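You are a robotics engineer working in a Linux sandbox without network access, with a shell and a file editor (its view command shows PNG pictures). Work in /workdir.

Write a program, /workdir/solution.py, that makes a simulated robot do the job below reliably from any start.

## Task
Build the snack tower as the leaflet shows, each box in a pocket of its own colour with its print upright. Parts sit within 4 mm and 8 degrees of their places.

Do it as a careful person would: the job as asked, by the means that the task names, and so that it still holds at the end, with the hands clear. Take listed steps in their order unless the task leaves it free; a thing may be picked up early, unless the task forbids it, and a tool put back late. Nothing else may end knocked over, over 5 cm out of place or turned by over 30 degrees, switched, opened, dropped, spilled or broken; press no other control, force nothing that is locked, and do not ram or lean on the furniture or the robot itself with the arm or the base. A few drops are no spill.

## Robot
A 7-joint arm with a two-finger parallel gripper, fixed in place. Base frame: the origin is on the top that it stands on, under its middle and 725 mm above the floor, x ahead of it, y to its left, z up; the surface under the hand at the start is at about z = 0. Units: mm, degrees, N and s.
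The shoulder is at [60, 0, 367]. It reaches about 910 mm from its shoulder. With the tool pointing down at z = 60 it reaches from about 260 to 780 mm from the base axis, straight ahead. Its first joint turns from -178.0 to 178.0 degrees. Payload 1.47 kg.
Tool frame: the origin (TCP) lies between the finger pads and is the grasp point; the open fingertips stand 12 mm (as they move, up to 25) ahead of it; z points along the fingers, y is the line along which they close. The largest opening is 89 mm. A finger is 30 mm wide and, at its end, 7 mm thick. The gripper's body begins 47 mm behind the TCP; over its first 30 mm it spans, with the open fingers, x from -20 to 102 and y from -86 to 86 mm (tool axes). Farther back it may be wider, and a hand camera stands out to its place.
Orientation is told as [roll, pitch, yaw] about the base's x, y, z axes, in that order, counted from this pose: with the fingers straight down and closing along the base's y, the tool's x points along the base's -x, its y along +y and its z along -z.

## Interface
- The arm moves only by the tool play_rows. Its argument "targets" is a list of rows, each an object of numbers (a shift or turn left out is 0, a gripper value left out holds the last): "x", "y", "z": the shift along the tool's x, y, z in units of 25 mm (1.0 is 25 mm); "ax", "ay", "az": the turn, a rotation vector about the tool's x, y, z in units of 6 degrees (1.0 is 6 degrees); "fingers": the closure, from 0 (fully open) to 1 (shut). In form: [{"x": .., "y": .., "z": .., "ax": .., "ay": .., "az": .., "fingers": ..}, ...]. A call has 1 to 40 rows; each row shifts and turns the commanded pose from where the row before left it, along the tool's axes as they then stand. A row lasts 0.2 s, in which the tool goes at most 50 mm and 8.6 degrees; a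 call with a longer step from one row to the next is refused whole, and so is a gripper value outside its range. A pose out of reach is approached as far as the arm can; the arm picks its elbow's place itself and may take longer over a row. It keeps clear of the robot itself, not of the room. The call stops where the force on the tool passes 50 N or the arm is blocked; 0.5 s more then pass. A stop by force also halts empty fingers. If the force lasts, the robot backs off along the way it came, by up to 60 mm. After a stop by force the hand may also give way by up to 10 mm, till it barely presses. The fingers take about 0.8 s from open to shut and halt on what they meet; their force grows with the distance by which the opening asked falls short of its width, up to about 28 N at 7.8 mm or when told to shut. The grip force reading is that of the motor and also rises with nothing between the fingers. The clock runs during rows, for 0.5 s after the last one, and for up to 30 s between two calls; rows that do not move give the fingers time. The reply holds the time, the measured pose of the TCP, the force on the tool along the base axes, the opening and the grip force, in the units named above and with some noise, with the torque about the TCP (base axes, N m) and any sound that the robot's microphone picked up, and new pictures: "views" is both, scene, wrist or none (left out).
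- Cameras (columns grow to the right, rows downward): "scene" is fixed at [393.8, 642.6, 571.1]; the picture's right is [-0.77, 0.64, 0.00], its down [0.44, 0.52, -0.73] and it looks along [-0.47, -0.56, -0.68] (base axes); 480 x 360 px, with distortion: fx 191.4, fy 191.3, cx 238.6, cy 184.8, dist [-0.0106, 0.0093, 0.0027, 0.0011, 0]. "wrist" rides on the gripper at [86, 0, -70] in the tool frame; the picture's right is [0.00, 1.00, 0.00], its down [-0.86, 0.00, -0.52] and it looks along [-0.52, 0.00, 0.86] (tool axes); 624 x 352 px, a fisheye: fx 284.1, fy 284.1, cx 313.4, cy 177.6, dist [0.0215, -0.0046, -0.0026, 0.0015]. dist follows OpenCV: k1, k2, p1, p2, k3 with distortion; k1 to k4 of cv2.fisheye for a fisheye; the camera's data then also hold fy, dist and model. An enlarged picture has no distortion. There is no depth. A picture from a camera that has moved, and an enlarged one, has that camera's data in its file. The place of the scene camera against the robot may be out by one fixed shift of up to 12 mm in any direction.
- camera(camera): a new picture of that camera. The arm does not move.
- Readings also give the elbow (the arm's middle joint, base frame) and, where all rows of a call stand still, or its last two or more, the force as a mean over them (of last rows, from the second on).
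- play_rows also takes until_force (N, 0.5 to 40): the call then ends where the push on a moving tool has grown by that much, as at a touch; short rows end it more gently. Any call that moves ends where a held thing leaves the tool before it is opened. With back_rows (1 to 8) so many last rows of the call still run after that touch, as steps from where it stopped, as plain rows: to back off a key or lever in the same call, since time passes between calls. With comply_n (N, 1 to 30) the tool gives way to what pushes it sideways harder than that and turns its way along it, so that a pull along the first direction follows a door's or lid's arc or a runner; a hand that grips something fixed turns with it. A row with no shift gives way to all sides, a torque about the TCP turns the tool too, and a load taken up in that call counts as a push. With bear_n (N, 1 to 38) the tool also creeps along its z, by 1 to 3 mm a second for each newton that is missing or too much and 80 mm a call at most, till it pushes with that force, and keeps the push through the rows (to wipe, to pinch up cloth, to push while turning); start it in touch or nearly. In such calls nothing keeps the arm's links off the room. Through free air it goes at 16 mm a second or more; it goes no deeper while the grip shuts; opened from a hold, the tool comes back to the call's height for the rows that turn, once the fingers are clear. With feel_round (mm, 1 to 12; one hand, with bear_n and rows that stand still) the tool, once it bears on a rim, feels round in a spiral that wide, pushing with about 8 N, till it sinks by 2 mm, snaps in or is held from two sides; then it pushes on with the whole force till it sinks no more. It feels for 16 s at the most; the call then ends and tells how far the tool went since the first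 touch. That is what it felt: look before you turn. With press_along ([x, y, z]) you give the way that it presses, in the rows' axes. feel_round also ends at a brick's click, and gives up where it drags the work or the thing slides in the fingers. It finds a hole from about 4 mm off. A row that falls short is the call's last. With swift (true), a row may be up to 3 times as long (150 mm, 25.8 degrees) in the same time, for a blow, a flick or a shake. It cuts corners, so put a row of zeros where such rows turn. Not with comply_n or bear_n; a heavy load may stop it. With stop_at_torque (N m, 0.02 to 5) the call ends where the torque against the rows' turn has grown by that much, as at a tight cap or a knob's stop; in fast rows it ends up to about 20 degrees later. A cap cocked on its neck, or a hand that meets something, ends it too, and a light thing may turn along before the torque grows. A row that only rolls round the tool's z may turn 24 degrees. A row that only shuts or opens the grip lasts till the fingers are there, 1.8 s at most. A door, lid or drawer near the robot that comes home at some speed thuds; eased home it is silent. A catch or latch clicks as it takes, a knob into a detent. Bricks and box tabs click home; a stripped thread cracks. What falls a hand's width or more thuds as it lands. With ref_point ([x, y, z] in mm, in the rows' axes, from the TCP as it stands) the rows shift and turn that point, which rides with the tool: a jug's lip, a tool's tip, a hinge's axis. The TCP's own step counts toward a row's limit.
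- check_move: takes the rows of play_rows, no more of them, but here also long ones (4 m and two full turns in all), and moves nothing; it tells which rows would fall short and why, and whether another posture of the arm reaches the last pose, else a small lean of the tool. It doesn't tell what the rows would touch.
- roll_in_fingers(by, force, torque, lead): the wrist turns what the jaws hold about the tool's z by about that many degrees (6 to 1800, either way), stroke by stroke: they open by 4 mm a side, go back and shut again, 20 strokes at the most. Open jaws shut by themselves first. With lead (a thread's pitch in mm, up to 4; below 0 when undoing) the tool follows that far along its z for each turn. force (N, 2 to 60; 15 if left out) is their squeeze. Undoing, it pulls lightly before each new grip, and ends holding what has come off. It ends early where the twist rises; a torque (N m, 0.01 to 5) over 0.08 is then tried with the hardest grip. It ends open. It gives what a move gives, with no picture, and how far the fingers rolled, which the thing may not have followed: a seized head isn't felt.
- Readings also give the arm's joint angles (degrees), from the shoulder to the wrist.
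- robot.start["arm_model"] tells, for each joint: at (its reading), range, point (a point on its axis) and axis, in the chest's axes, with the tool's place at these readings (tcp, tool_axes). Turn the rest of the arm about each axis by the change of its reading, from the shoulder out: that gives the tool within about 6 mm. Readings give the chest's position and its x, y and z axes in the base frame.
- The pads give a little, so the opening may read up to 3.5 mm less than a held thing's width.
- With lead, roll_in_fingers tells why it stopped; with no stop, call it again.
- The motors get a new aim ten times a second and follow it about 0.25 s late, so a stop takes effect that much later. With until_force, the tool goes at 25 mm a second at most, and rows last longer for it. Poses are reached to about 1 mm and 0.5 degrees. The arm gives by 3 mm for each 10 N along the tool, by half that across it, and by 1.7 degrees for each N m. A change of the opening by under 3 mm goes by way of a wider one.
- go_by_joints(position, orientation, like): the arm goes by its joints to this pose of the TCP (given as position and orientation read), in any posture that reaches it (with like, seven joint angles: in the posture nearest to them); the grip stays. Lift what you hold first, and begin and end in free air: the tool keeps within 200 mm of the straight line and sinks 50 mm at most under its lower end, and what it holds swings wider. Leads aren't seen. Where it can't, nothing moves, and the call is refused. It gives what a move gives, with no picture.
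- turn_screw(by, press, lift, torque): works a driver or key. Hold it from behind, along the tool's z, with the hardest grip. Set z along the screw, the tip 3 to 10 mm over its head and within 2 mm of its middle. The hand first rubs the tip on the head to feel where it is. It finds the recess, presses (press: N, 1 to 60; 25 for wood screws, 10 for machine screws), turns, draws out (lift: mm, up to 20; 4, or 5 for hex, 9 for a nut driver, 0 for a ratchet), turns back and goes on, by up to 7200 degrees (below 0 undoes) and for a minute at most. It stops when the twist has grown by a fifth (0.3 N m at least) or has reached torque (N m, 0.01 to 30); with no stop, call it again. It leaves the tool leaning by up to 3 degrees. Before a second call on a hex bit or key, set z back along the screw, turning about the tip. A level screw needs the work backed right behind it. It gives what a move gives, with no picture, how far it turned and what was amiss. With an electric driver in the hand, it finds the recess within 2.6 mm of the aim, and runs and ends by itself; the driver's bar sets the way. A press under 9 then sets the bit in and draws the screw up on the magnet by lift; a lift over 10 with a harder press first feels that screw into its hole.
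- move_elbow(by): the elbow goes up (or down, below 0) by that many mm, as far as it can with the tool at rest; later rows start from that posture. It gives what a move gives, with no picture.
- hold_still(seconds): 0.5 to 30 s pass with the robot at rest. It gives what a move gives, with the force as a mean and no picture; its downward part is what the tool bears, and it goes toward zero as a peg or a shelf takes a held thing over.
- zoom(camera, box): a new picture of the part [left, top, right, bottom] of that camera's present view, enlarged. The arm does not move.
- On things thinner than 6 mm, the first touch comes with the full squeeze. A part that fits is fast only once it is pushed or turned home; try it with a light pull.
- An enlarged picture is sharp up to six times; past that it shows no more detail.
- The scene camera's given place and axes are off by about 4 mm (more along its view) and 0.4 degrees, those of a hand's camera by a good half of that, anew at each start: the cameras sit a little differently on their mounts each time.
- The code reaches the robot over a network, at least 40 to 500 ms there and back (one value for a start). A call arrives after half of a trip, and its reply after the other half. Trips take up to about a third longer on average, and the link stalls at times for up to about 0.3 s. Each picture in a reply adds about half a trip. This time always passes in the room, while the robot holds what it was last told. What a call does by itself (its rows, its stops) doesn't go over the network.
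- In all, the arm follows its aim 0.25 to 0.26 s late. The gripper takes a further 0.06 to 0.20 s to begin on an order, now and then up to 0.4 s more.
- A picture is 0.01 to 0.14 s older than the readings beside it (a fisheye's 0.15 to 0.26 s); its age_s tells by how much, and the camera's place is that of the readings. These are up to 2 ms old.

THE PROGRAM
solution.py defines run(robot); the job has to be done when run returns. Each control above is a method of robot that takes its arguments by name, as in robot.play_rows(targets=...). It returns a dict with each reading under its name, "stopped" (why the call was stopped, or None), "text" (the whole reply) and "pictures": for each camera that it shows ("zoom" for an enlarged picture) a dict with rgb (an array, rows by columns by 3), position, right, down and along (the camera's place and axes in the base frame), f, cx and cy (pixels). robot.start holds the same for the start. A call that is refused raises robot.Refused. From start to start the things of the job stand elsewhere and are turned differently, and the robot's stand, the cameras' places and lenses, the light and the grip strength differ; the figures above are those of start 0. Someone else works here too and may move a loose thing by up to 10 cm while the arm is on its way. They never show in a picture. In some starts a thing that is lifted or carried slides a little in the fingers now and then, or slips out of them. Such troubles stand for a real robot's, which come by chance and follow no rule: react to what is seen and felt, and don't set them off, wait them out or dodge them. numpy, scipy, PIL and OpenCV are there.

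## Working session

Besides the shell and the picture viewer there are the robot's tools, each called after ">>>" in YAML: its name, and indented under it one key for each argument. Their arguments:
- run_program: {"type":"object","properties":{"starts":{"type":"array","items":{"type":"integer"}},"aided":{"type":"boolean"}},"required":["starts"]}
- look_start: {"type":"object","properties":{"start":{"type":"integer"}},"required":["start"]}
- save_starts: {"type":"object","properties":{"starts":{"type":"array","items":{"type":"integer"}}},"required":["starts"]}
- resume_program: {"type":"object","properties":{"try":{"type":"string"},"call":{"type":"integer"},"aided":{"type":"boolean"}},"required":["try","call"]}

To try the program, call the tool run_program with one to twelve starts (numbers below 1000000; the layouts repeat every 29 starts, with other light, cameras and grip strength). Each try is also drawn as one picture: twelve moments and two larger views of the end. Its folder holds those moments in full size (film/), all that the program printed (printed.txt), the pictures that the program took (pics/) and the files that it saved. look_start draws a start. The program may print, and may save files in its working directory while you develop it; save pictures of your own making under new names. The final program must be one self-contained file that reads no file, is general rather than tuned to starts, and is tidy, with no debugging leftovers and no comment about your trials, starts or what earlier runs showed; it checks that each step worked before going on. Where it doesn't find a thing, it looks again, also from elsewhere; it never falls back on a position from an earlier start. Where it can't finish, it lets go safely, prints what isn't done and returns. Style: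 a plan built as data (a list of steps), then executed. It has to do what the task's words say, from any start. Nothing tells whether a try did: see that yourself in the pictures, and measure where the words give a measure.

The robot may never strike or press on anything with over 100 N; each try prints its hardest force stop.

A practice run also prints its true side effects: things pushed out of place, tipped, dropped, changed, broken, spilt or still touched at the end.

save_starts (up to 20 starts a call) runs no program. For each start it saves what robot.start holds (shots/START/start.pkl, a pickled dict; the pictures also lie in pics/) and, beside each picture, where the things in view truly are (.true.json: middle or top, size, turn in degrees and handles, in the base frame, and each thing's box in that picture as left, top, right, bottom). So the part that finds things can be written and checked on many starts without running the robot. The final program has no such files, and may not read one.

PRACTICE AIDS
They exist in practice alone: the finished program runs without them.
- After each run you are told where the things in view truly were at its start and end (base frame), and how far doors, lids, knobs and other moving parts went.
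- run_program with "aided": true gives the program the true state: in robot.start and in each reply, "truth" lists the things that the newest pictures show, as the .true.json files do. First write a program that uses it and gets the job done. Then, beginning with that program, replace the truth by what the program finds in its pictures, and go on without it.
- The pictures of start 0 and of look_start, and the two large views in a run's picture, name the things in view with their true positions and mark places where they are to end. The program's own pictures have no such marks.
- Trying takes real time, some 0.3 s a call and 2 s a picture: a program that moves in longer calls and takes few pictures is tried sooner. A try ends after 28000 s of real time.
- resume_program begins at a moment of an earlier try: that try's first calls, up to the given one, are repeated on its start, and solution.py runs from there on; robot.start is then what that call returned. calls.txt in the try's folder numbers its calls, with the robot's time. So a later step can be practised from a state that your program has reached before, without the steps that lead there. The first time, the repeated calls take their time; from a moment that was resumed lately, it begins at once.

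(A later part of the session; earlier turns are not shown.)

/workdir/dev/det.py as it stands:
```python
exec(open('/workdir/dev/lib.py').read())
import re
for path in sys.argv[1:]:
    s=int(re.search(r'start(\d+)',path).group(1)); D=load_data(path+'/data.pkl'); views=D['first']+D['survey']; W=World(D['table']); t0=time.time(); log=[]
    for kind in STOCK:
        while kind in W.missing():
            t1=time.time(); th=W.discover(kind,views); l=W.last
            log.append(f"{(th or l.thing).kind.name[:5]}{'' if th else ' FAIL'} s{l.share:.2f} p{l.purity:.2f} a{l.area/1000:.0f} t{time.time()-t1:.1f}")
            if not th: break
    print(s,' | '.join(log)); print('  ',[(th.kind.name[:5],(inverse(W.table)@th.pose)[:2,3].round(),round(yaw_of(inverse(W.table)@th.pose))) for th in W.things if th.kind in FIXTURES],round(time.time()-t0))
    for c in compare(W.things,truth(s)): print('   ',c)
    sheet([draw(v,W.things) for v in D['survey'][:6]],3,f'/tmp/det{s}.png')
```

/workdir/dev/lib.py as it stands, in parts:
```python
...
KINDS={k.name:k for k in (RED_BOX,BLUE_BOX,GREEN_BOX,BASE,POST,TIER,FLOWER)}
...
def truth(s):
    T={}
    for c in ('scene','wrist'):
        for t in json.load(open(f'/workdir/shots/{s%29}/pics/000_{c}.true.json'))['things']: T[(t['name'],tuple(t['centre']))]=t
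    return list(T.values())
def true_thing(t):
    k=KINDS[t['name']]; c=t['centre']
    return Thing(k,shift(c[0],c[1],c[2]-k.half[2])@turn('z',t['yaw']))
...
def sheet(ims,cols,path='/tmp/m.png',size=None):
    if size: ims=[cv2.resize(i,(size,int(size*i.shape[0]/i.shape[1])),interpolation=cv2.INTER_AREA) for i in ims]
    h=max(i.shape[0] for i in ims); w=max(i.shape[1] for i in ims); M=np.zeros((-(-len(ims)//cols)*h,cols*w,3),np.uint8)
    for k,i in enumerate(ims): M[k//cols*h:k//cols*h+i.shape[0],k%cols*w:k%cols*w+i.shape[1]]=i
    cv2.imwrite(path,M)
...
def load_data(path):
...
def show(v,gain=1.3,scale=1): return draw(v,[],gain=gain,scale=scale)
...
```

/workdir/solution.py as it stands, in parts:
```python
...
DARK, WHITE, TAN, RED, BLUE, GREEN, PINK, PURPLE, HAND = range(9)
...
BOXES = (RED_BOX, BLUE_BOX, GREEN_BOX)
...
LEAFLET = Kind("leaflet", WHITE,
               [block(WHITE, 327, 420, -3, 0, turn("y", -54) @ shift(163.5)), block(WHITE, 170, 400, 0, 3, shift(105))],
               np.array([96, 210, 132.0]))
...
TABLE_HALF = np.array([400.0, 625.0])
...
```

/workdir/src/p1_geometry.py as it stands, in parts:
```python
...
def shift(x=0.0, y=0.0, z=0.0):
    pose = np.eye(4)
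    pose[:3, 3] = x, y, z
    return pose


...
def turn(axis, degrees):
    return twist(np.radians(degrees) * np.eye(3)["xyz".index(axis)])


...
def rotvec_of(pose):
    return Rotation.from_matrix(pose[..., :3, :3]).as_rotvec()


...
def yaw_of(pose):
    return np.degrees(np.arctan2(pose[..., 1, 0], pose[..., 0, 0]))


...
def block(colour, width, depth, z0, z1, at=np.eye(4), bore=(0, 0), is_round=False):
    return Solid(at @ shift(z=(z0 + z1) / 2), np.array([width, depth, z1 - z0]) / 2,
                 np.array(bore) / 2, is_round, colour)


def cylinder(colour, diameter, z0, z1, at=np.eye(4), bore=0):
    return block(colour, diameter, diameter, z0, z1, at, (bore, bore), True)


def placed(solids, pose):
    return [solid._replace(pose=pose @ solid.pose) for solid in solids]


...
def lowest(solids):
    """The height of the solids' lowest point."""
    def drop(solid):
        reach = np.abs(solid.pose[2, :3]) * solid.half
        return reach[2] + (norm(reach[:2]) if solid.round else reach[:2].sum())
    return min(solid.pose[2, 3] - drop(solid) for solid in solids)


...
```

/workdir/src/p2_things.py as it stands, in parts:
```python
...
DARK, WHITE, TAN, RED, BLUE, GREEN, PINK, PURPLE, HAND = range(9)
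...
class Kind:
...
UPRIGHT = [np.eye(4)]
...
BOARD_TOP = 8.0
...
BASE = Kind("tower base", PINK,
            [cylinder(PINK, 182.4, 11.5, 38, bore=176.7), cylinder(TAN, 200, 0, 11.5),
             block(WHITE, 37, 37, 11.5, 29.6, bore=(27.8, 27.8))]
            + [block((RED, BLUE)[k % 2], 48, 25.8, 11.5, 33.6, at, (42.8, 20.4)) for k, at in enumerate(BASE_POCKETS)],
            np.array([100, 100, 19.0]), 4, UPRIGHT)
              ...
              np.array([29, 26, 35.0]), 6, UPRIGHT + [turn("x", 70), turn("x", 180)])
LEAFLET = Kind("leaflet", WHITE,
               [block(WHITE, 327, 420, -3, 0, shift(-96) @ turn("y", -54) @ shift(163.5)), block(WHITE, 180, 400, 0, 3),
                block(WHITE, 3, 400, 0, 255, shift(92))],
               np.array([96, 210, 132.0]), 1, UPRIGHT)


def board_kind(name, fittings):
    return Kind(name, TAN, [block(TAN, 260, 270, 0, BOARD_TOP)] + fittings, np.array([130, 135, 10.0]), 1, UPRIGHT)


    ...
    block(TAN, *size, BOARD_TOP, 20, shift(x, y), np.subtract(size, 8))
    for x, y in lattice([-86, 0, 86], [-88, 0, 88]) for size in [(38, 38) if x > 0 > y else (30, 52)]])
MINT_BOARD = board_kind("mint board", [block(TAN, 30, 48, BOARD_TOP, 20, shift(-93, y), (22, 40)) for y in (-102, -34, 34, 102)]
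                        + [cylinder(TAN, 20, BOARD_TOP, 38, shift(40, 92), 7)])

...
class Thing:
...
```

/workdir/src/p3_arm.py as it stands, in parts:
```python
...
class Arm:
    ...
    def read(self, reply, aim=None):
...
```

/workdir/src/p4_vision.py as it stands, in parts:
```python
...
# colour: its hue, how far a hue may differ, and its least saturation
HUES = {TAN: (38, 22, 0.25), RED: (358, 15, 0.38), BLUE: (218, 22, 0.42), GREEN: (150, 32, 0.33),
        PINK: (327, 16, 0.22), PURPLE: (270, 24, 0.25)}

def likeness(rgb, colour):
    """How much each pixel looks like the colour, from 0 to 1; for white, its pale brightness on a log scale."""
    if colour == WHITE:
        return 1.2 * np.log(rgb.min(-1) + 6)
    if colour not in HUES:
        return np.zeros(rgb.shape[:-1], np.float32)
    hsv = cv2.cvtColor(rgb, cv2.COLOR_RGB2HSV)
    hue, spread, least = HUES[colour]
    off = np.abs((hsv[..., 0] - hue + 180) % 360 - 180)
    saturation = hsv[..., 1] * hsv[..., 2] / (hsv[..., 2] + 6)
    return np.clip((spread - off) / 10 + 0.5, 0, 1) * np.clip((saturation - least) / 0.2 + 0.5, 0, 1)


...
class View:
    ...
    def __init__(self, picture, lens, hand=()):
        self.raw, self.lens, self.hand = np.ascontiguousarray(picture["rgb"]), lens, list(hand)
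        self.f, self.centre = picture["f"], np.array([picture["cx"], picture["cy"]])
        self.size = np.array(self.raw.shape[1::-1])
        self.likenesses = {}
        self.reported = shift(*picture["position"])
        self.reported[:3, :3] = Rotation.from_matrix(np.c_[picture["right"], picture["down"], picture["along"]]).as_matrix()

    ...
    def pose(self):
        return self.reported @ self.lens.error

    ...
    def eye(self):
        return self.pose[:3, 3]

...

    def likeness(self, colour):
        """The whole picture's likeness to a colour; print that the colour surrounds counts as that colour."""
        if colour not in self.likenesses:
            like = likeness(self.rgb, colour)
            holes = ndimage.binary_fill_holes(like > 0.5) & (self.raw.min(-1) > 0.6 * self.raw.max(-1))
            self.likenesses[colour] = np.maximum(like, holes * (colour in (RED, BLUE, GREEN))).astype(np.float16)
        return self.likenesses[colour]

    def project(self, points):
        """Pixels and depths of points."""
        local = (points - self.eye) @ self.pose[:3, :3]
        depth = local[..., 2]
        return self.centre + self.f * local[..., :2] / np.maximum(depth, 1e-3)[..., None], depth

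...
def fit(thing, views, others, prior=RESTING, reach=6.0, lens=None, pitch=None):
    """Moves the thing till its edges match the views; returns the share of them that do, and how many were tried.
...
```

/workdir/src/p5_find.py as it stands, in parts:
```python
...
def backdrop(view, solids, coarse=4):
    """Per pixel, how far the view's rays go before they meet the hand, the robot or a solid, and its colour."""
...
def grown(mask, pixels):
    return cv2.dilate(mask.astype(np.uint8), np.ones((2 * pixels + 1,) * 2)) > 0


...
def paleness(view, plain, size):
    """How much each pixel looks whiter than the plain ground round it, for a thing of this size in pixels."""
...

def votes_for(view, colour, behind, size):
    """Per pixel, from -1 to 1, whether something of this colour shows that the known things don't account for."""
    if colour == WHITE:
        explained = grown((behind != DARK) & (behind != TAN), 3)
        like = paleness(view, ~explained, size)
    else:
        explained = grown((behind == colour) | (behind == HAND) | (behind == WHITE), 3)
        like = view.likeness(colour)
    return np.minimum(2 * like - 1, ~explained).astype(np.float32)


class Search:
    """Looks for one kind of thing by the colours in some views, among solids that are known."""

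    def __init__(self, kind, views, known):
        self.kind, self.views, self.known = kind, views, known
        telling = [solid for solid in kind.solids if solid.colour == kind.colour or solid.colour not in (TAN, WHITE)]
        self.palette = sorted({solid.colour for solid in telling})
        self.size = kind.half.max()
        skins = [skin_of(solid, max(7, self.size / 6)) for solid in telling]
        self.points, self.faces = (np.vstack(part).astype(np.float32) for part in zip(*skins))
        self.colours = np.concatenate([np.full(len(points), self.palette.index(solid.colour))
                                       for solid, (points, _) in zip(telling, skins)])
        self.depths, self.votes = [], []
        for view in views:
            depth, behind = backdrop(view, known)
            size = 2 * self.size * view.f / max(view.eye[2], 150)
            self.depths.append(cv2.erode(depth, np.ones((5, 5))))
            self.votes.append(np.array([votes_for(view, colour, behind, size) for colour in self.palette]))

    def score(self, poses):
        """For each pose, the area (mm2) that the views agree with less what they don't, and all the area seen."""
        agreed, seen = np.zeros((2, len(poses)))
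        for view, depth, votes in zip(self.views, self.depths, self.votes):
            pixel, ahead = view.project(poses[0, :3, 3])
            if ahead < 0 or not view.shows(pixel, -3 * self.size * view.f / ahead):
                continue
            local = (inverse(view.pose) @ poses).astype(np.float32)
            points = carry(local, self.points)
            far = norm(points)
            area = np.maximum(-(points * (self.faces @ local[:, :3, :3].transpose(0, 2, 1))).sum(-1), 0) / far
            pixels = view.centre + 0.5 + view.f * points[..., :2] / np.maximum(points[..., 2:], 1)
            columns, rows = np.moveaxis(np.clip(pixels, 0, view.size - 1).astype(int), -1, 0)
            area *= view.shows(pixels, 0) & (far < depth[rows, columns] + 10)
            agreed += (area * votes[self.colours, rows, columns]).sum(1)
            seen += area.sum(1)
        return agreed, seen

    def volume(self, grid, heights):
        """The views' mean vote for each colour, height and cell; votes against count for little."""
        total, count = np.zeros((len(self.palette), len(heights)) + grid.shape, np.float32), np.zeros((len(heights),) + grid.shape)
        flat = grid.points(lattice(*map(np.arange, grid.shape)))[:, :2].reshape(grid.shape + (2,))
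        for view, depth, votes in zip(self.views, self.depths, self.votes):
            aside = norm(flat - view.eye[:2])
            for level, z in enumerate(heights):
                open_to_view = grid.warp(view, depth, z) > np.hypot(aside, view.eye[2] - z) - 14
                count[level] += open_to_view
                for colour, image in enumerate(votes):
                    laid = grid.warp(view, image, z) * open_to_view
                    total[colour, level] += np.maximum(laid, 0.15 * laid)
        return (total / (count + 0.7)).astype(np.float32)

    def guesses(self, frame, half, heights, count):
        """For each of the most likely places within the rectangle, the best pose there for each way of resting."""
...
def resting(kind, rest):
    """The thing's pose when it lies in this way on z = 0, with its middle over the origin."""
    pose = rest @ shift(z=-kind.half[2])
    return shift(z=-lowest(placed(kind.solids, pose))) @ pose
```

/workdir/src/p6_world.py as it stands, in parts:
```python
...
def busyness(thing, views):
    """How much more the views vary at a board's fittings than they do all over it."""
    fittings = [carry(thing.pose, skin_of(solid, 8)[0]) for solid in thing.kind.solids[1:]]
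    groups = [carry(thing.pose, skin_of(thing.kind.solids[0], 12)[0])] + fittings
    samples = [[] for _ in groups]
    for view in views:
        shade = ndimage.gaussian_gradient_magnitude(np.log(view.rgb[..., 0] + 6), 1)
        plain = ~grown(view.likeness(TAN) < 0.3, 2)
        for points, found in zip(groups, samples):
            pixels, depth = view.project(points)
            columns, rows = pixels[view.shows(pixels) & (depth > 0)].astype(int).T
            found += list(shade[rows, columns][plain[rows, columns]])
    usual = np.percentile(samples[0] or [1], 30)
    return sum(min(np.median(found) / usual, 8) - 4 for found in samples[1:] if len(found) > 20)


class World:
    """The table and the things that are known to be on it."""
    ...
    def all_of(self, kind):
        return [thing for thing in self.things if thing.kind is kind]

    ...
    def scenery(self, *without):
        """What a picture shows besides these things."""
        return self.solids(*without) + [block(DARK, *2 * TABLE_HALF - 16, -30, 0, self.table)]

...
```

View /tmp/m.png

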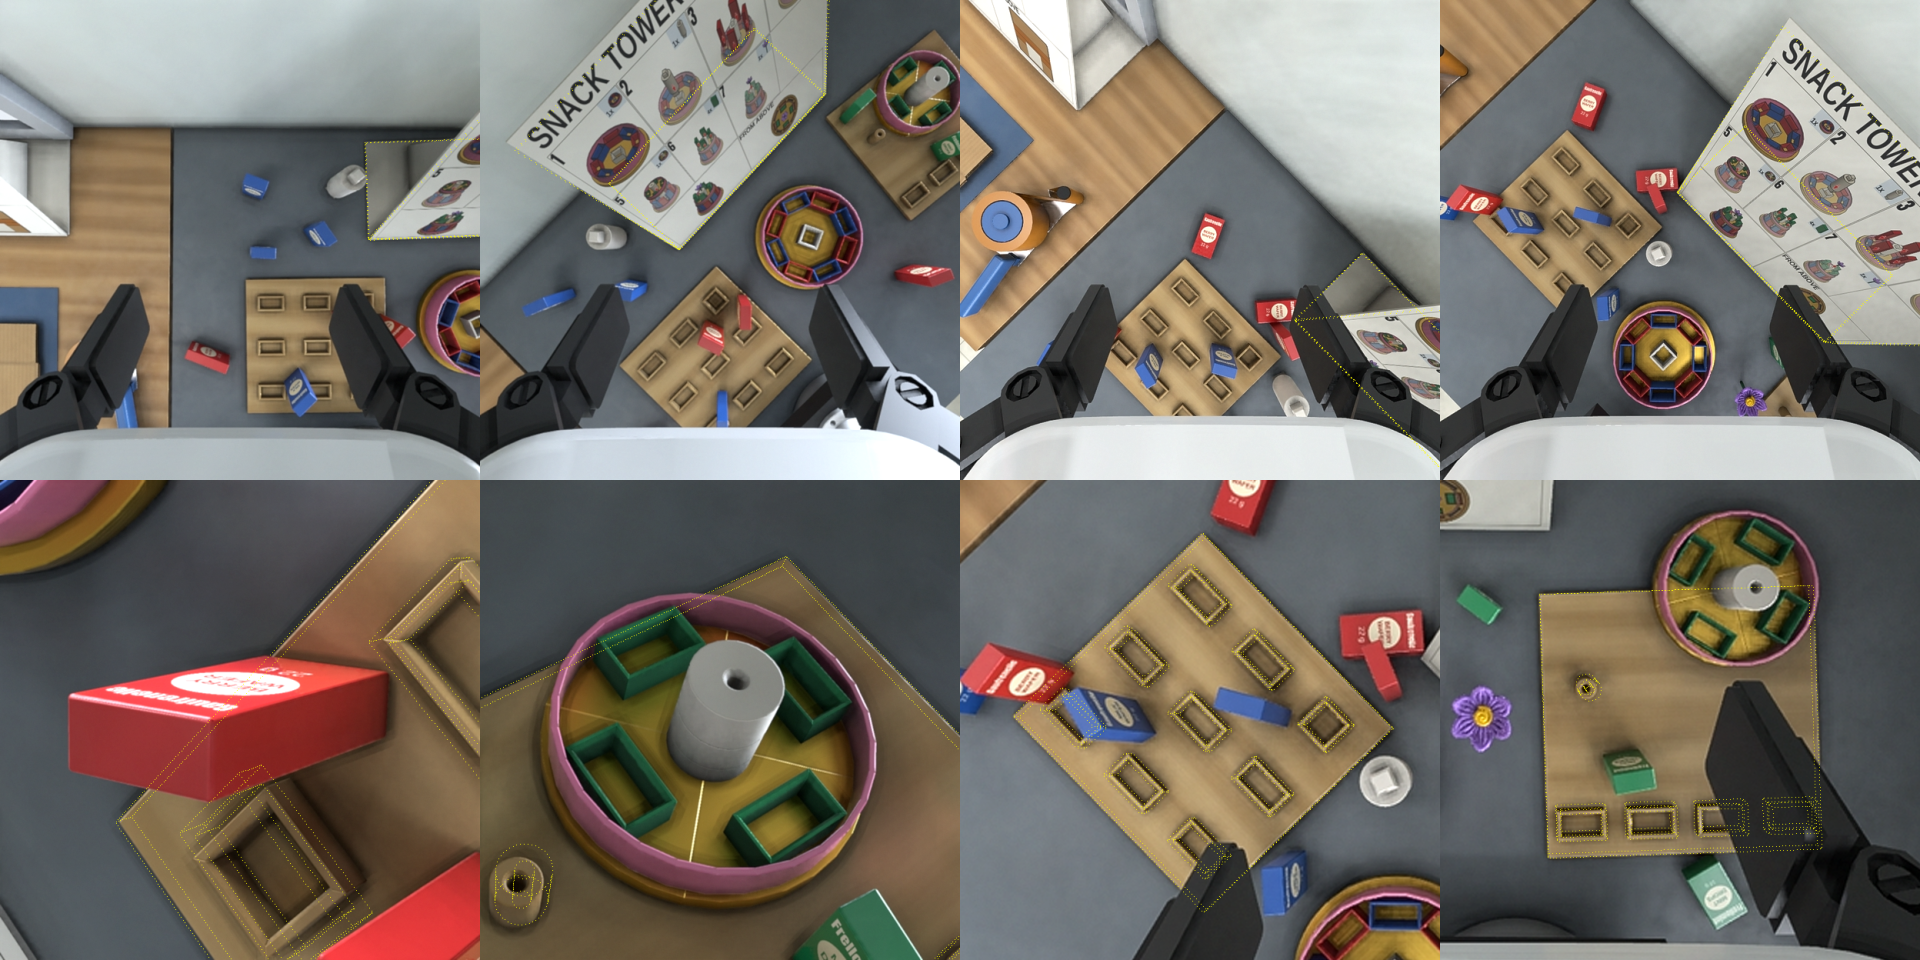

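```bash
cd /workdir; python3 - <<'E'
s=open('src/p2_things.py').read()
a=s.index('LEAFLET = Kind'); b=s.index('def board_kind')
s=s[:a]+'''LEAFLET = Kind("leaflet", WHITE,
               [block(WHITE, 297, 420, -3, 0, shift(-96, 0, 2) @ turn("y", -62) @ shift(148.5)),
                block(WHITE, 190, 420, 0, 3), block(HAND, 60, 300, 3, 200, shift(55))],
               np.array([96, 210, 132.0]), 1, UPRIGHT)


'''+s[b:]
s=s.replace("for size in [(38, 38) if x > 0 > y else (30, 52)]","for size in [(36, 52) if x * y < 0 else (30, 52)]").replace("cylinder(TAN, 20, BOARD_TOP, 38,","cylinder(TAN, 20, BOARD_TOP, 34,")
open('src/p2_things.py','w').write(s)
s=open('src/p5_find.py').read()
s=s.replace("solid.colour not in (TAN, WHITE)]","solid.colour not in (TAN, WHITE, HAND)]")
s=s.replace('''    return shift(z=-lowest(placed(kind.solids, pose))) @ pose''','''    return shift(z=-lowest(placed(kind.solids, pose))) @ pose''')
open('src/p5_find.py','w').write(s)
s=open('dev/det.py').read()
s=s.replace("            if not th: break","""            if not th: break
            if kind is BASE:
                fit(th,views,W.scenery(th),lens=D['lens']); print('lens',D['lens'].error[:3,3],np.degrees(rotvec_of(D['lens'].error)))
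                cv=[v for v in D.get('close',[]) if v.truth and v.truth['name']=='tower base']+D.get('calib',[])
                for r in (5,2): fit(th,views+cv,W.scenery(th),lens=D['lens'],reach=r)
                print('lens',D['lens'].error[:3,3],np.degrees(rotvec_of(D['lens'].error)))""")
open('dev/det.py','w').write(s)
E
export OMP_NUM_THREADS=1 OPENBLAS_NUM_THREADS=1; python3 dev/det.py runs/008_start0 > /tmp/o1 2>&1 & python3 dev/det.py runs/008_start12 runs/008_start20 > /tmp/o2 2>&1; wait; cat /tmp/o1 /tmp/o2
```

```text
lens [ 1.89  1.77 -1.09] [ 0.17 -0.27 -0.  ]
lens [ 1.42 -0.37 -0.84] [-0.05 -0.26  0.  ]
0 leafl s0.68 p0.50 a299 t1.0 | tower s0.72 p0.38 a33 t2.3 | upper FAIL s0.00 p0.00 a0 t4.2 | wafer s0.81 p0.70 a273 t2.1 | mint  s0.75 p0.48 a197 t1.2 | red w s0.66 p0.78 a7 t3.0 | red w s0.92 p0.76 a7 t3.0 | red w s0.76 p0.55 a5 t3.0 | red w s0.79 p0.40 a4 t2.8 | blue  s0.86 p0.91 a6 t2.7 | blue  s0.84 p0.73 a7 t3.0 | blue  s0.92 p0.88 a8 t2.7 | blue  s0.67 p0.27 a2 t3.0 | green s0.79 p0.54 a3 t2.3 | green s0.85 p0.65 a4 t2.6 | green s0.66 p0.43 a5 t2.4 | green s0.70 p0.32 a3 t2.5 | flowe s0.83 p0.46 a6 t4.6 | centr s0.75 p0.78 a13 t4.5
   [('leafl', array([283.,  23.]), 2), ('wafer', array([-29., 331.]), 1), ('mint ', array([  20., -281.]), -5)] 54
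    centre post [577.  66.  50.] d=[ 0.48  1.12 -0.  ] tilt 0/0 dyaw -28.6
    red wafer box [323.  58.  48.] d=[-1.84  2.2   0.  ] tilt 0/0 dyaw 9.0
    MISSING upper tier [ 372. -530.   37.]
12 leafl s0.57 p0.46 a296 t1.0 | tower FAIL s0.01 p0.00 a0 t3.6 | upper FAIL s0.00 p0.00 a0 t4.5 | wafer s0.48 p0.73 a252 t2.1 | mint  s0.36 p0.68 a262 t1.2 | red w s0.89 p0.92 a11 t3.0 | red w s0.93 p0.95 a14 t2.6 | red w s0.88 p0.80 a6 t2.7 | red w s0.77 p0.44 a2 t3.0 | blue  s0.78 p0.77 a5 t2.7 | blue  FAIL s0.70 p0.10 a1 t5.4 | green s0.50 p0.44 a1 t2.6 | green s0.55 p0.31 a3 t2.5 | green FAIL s0.54 p0.21 a2 t4.5 | flowe s0.54 p0.38 a7 t5.2 | centr s0.60 p0.65 a13 t4.8
   [('leafl', array([291.,  27.]), 0), ('wafer', array([ -2., 342.]), 180), ('mint ', array([   9., -313.]), 2)] 51
    MISSING tower base [259. 182.  19.]
    centre post [393. 325.  50.] d=[ 0.01 -3.29 -5.36] tilt 0/0 dyaw -1.7
    red wafer box [221. 623.  48.] d=[ 0.7  -2.08 -6.95] tilt 1/0 dyaw 2.3
    blue wafer box [261. 325.  40.] d=[-104.96  348.03   -7.58] tilt 0/0 dyaw -28.1
    red wafer box [490. 630.   9.] d=[ 1.82 -2.64 -8.59] tilt 89/90 dyaw 0.0
    blue wafer box [352. 454.  48.] d=[-195.96  219.03  -15.58] tilt 0/0 dyaw 80.9
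    red wafer box [457. 399.  40.] d=[ 0.68 -5.03 -0.  ] tilt 0/0 dyaw -0.8
    blue wafer box [254. 539.  48.] d=[-97.96 134.03 -15.58] tilt 0/0 dyaw -56.1
    red wafer box [485. 432.   9.] d=[ 0.38 -3.96 -4.96] tilt 90/90 dyaw 0.0
    blue wafer box [155. 676.  40.] d=[ 1.04 -2.97 -7.58] tilt 0/0 dyaw 5.9
    green mint box [423.  35.  28.] d=[-0.05 -4.3   0.  ] tilt 0/0 dyaw 6.1
    green mint box [ 271. -103.   36.] d=[151.95 133.7   -8.  ] tilt 0/0 dyaw -39.9
    green mint box [ 145. -194.    9.] d=[  -1.7  -101.95   -6.22] tilt 88/90 dyaw 0.0
    green mint box [ 143. -297.    9.] d=[ 0.3   1.05 -6.22] tilt 88/90 dyaw 0.0
    MISSING upper tier [ 440. -206.   37.]
20 leafl s0.69 p0.45 a280 t1.0 | tower FAIL s0.00 p0.00 a0 t3.3 | upper FAIL s0.00 p0.00 a0 t4.7 | mint  s0.85 p0.69 a320 t2.0 | wafer s0.67 p0.74 a268 t1.4 | red w s0.77 p0.75 a9 t2.9 | red w s0.83 p0.89 a7 t2.9 | red w s0.78 p0.58 a4 t3.1 | red w s0.66 p0.48 a4 t3.1 | blue  s0.66 p0.55 a7 t3.0 | blue  s0.67 p0.40 a5 t2.9 | blue  s0.75 p0.37 a3 t2.8 | blue  FAIL s0.54 p0.23 a3 t5.7 | green s0.81 p0.74 a4 t2.3 | green s0.69 p0.31 a4 t2.5 | green s0.82 p0.50 a3 t2.4 | green s0.80 p0.53 a2 t2.6 | flowe s0.77 p0.40 a4 t5.0 | centr s0.73 p0.59 a14 t4.7
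   [('leafl', array([292.,  22.]), 0), ('mint ', array([  -1., -278.]), -1), ('wafer', array([-34., 324.]), 3)] 58
    MISSING tower base [434.  72.  19.]
    blue wafer box [255. 195.  48.] d=[-69.7  -64.13   0.01] tilt 0/0 dyaw 68.2
    MISSING upper tier [ 617. -125.   37.]
```

```bash
cd /workdir; cat > /tmp/a.py <<'E'
exec(open('/workdir/dev/lib.py').read())
ims=[]
COL={RED:(0,0,255),BLUE:(255,60,0),GREEN:(0,255,0),PINK:(220,120,255),PURPLE:(255,0,150),TAN:(0,90,110)}
for s,k in ((0,2),(12,2),(20,3)):
    D=load_data(f'runs/008_start{s}/data.pkl'); v=D['survey'][k]
    M=np.clip(sum(v.likeness(c)[...,None].astype(np.float32)*np.array(COL[c]) for c in COL),0,255).astype(np.uint8)
    ims.append((show(v)[:560],M[:560]))
    if s==12:
        W=World(D['table']); S=Search(BASE,D['first']+D['survey'],W.scenery()); 
        for g in S.guesses(W.table,TABLE_HALF,(4,),3): print(g[0][:3,3],yaw_of(g[0]),S.score(np.array(g)))
        th=true_thing([t for t in truth(12) if t['name']=='tower base'][0]); print(th.pose[:3,3],S.score(th.pose[None]))
sheet([i[0] for i in ims]+[i[1] for i in ims],3)
E
python3 /tmp/a.py
```

```text
[262.5  181.25   4.  ] 0.0 (array([-7494.18]), array([89620.94]))
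[-62.5   93.75   4.  ] 70.0 (array([0.]), array([0.]))
[-12.5   43.75   4.  ] 0.0 (array([0.]), array([0.]))
[259. 182.   0.] (array([-2611.94]), array([91815.17]))
```

View /tmp/m.png

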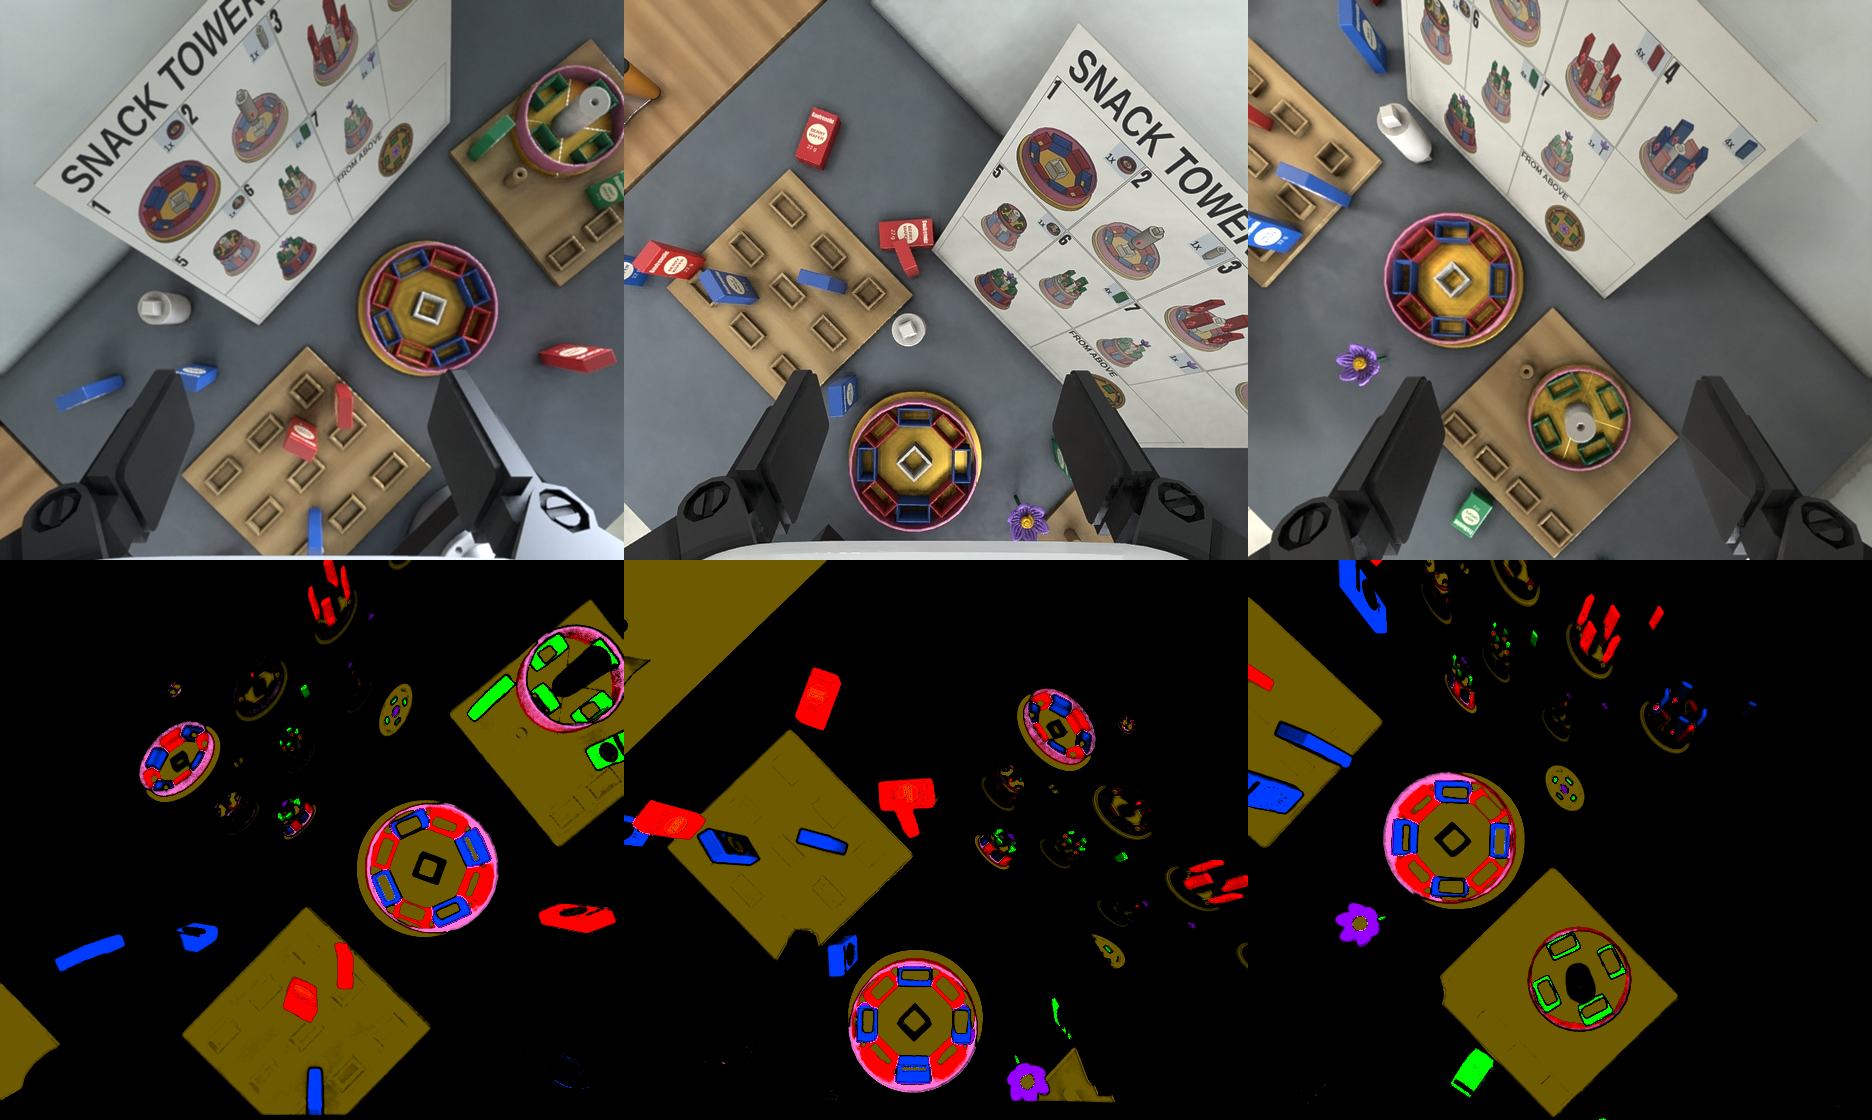

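```bash
cd /workdir; cat > dev/colstat.py <<'E'
exec(open('/workdir/dev/lib.py').read())
import re
NAMES='DARK WHITE TAN RED BLUE GREEN PINK PURPLE'.split()
for path in sys.argv[1:]:
    s=int(re.search(r'start(\d+)',path).group(1)); D=load_data(path+'/data.pkl'); views=D['survey']; W=World(D['table'])
    W.things=[true_thing(t) for t in truth(s) if t['name'] in KINDS and t['tilt']==0]
    fit(W.all_of(BASE)[0],views,[],lens=D['lens'])
    W.things.append(Thing(LEAFLET,W.table@shift(290,22)))
    px={}
    for v in views:
        d,b=backdrop(v,W.scenery(),1)
        for c in (DARK,RED,BLUE,GREEN,PINK,PURPLE): px.setdefault(c,[]).append(v.raw[~grown(b!=c,1)].astype(np.float32))
    t=np.vstack(px[DARK]); ratio=np.median(t/(t[:,1:2]+1e-3),0); g=(np.array([.92,1,1.08])/ratio).astype(np.float32)
    out=f'{s} table {ratio} {np.percentile(t[:,1],[10,50,80])}'
    for c in (DARK,RED,BLUE,GREEN,PINK,PURPLE):
        h=cv2.cvtColor((np.vstack(px[c])*g)[None],cv2.COLOR_RGB2HSV)[0]; h=h[h[:,1]>.2] if c else h
        h0=HUES.get(c,(210,))[0]; out+=f"\n   {NAMES[c]} h{np.percentile((h[:,0]-h0+180)%360-180+h0,[5,50,95]).round()} s{np.percentile(h[:,1],[10,50,90] if c else [50,70,80])} v{np.percentile(h[:,2],[5,50]).round()}"
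    print(out)
E
python3 dev/colstat.py runs/008_start{0,12,20}
```

```text
0 table [0.92 1.   1.05] [45. 60. 73.]
   DARK h[ 35. 209. 223.] s[0.16 0.18 0.22] v[45. 66.]
   RED h[352. 358. 369.] s[0.48 0.65 0.78] v[ 38. 106.]
   BLUE h[219. 221. 229.] s[0.48 0.66 0.76] v[ 35. 106.]
   GREEN h[ 49. 148. 158.] s[0.31 0.53 0.69] v[21. 63.]
   PINK h[320. 336. 381.] s[0.34 0.43 0.53] v[37. 87.]
   PURPLE h[253. 261. 359.] s[0.38 0.49 0.57] v[46. 81.]
12 table [0.94 1.   1.04] [47. 74. 95.]
   DARK h[ 36. 209. 217.] s[0.16 0.18 0.34] v[47. 83.]
   RED h[355. 359. 369.] s[0.51 0.68 0.8 ] v[ 36. 101.]
   BLUE h[219. 222. 232.] s[0.37 0.62 0.75] v[33. 89.]
   GREEN h[ 66. 146. 151.] s[0.35 0.56 0.69] v[20. 49.]
   PINK h[326. 336. 366.] s[0.32 0.44 0.58] v[33. 83.]
   PURPLE h[259. 261. 267.] s[0.41 0.47 0.58] v[ 80. 124.]
20 table [0.96 1.   1.  ] [50. 73. 92.]
   DARK h[ 35. 210. 217.] s[0.17 0.19 0.21] v[50. 82.]
   RED h[355. 359. 377.] s[0.38 0.64 0.76] v[ 46. 117.]
   BLUE h[219. 221. 227.] s[0.46 0.64 0.77] v[ 45. 120.]
   GREEN h[120. 150. 155.] s[0.38 0.55 0.71] v[22. 64.]
   PINK h[319. 330. 351.] s[0.33 0.41 0.54] v[ 37. 100.]
   PURPLE h[256. 259. 267.] s[0.45 0.5  0.57] v[ 65. 109.]
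```

```bash
cd /workdir; python3 - <<'E'
s=open('src/p4_vision.py').read()
a=s.index('HUES = {'); b=s.index('def likeness')
s=s[:a]+'''HUES = {TAN: (38, 22, 0.25), RED: (1, 14, 0.38), BLUE: (221, 19, 0.33), GREEN: (150, 34, 0.28),
        PINK: (333, 21, 0.22), PURPLE: (266, 22, 0.25)}
TABLE_TINT = np.array([0.95, 1.0, 1.03])


'''+s[b:]
a=s.index('    def likeness(self'); b=s.index('    def project(self')
s=s[:a]+s[b:]
s=s.replace("        self.likenesses = {}\n","")
open('src/p4_vision.py','w').write(s)
s=open('src/p5_find.py').read()
a=s.index('def votes_for'); b=s.index('class Search')
s=s[:a]+'''def white_balance(views, table):
    """The gains that give the table its true tint."""
    top = [block(DARK, *1.8 * TABLE_HALF, -30, 0, table)]
    pixels = np.vstack([view.raw[list(backdrop(view, top))[1] == DARK][::20] for view in views]) + 1.0
    return (TABLE_TINT / np.median(pixels / pixels[:, 1:2], 0)).astype(np.float32)


def votes_for(view, kind, colour, behind):
    """Per pixel, above zero where this colour shows and the known things don't account for it, below where it doesn't show."""
    plain = ~grown((behind != DARK) & (behind != TAN), 3)
    size = 2 * kind.half.max() * view.f / max(view.eye[2], 150)
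    if colour == WHITE:
        return np.minimum(1.6 * paleness(view, plain, size) - 0.6, plain).astype(np.float32)
    votes = 1.6 * likeness(view.rgb, colour) - 0.6
    if kind in BOXES:
        votes = np.maximum(votes, 0.6 * paleness(view, plain, size) - 0.6)
    return np.minimum(votes, ~grown((behind == colour) | (behind == HAND) | (behind == WHITE), 3)).astype(np.float32)


'''+s[b:]
s=s.replace("            size = 2 * self.size * view.f / max(view.eye[2], 150)\n","").replace("votes_for(view, colour, behind, size) for","votes_for(view, kind, colour, behind) for")
s=s.replace('''            agreed += (area * votes[self.colours, rows, columns]).sum(1)
            seen += area.sum(1)''','''            area *= votes[self.colours, rows, columns]
            agreed += area.sum(1)
            seen += np.abs(area).sum(1)''').replace("np.maximum(laid, 0.15 * laid)","np.maximum(laid, 0.25 * laid)")
s=s.replace("and all the area seen","and the two added up")
open('src/p5_find.py','w').write(s)
s=open('src/p6_world.py').read()
s=s.replace("view.likeness(TAN)","likeness(view.rgb, TAN)")
open('src/p6_world.py','w').write(s)
s=open('dev/det.py').read()
s=s.replace("t0=time.time();","t0=time.time(); D['lens'].gains=white_balance(views,W.table);")
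open('dev/det.py','w').write(s)
E
export OMP_NUM_THREADS=1 OPENBLAS_NUM_THREADS=1; python3 dev/det.py runs/008_start0 > /tmp/o1 2>&1 & python3 dev/det.py runs/008_start12 runs/008_start20 > /tmp/o2 2>&1; wait; cat /tmp/o1 /tmp/o2
```

```text
lens [ 1.71  1.62 -0.86] [ 0.14 -0.25 -0.02]
lens [ 1.46 -0.38 -0.87] [-0.05 -0.26 -0.01]
0 leafl s0.68 p0.72 a346 t0.9 | tower s0.73 p0.70 a52 t1.2 | upper s0.65 p0.43 a17 t1.8 | wafer s0.81 p0.85 a302 t2.3 | mint  s0.79 p0.89 a237 t1.5 | red w s0.69 p0.92 a6 t3.5 | red w s0.75 p0.91 a6 t3.6 | red w s0.93 p0.94 a7 t3.6 | red w s0.79 p0.82 a6 t3.2 | blue  s0.92 p1.00 a5 t3.2 | blue  s0.94 p0.99 a7 t3.2 | blue  s0.89 p0.98 a7 t3.6 | blue  s0.69 p0.86 a5 t3.6 | green s0.85 p0.95 a4 t3.0 | green s0.80 p0.96 a4 t2.8 | green s0.71 p0.99 a7 t2.8 | green s0.71 p0.77 a6 t3.0 | flowe s0.83 p0.64 a7 t4.2 | centr s0.81 p0.89 a13 t4.5
   [('leafl', array([283.,  23.]), 2), ('wafer', array([-29., 331.]), 1), ('mint ', array([  20., -282.]), -5)] 57
    centre post [577.  66.  50.] d=[0.35 1.23 0.  ] tilt 0/0 dyaw 8.0
    red wafer box [323.  58.  48.] d=[-1.64  2.09  0.  ] tilt 0/0 dyaw 8.4
lens [ 0.28 -4.78 -4.53] [-0.32 -0.27 -0.25]
lens [-1.8  -0.53 -6.04] [ 0.17  0.02 -0.15]
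12 leafl s0.58 p0.69 a354 t1.0 | tower s0.54 p0.43 a31 t1.2 | upper s0.58 p0.38 a12 t1.8 | wafer s0.85 p0.88 a281 t2.3 | mint  s0.76 p0.94 a283 t1.5 | red w s0.85 p0.97 a9 t3.5 | red w s0.85 p0.95 a6 t3.3 | red w s0.94 p1.00 a11 t3.3 | red w s0.82 p0.90 a2 t3.6 | blue  s0.79 p0.90 a8 t3.6 | blue  s0.88 p0.99 a5 t3.4 | blue  s0.77 p0.68 a2 t3.6 | blue  s0.71 p0.56 a4 t3.5 | green s0.57 p0.83 a2 t3.1 | green s0.74 p0.95 a5 t3.0 | green s0.54 p0.93 a5 t3.0 | green s0.54 p0.48 a3 t3.1 | flowe s0.73 p0.64 a10 t4.7 | centr s0.68 p0.87 a13 t4.8
   [('leafl', array([291.,  27.]), 0), ('wafer', array([ -2., 344.]), 0), ('mint ', array([   9., -312.]), 2)] 59
    green mint box [423.  35.  28.] d=[ 1.43 -2.72  0.  ] tilt 0/0 dyaw 9.6
lens [-2.78 -0.98  1.52] [-0.12  0.19  0.04]
lens [-1.69 -1.25  1.2 ] [-0.11  0.1   0.06]
20 leafl s0.69 p0.71 a342 t1.0 | tower s0.68 p0.70 a52 t1.2 | upper s0.58 p0.37 a13 t1.9 | wafer s0.63 p0.85 a283 t2.4 | mint  s0.92 p0.98 a295 t1.8 | red w s0.75 p0.95 a9 t3.7 | red w s0.78 p0.83 a6 t3.8 | red w s0.87 p0.96 a5 t3.5 | red w s0.77 p0.79 a5 t3.6 | blue  s0.76 p0.94 a9 t3.8 | blue  s0.90 p0.89 a9 t3.7 | blue  s0.82 p0.96 a5 t3.2 | blue  s0.73 p0.82 a8 t3.5 | green s0.83 p0.87 a5 t2.8 | green s0.85 p0.85 a3 t3.0 | green s0.81 p1.00 a8 t3.0 | green s0.82 p0.97 a5 t2.8 | flowe s0.83 p0.66 a6 t4.5 | centr s0.78 p0.90 a17 t4.6
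   [('leafl', array([292.,  22.]), 0), ('wafer', array([-34., 324.]), 3), ('mint ', array([  -0., -278.]), 0)] 59
```

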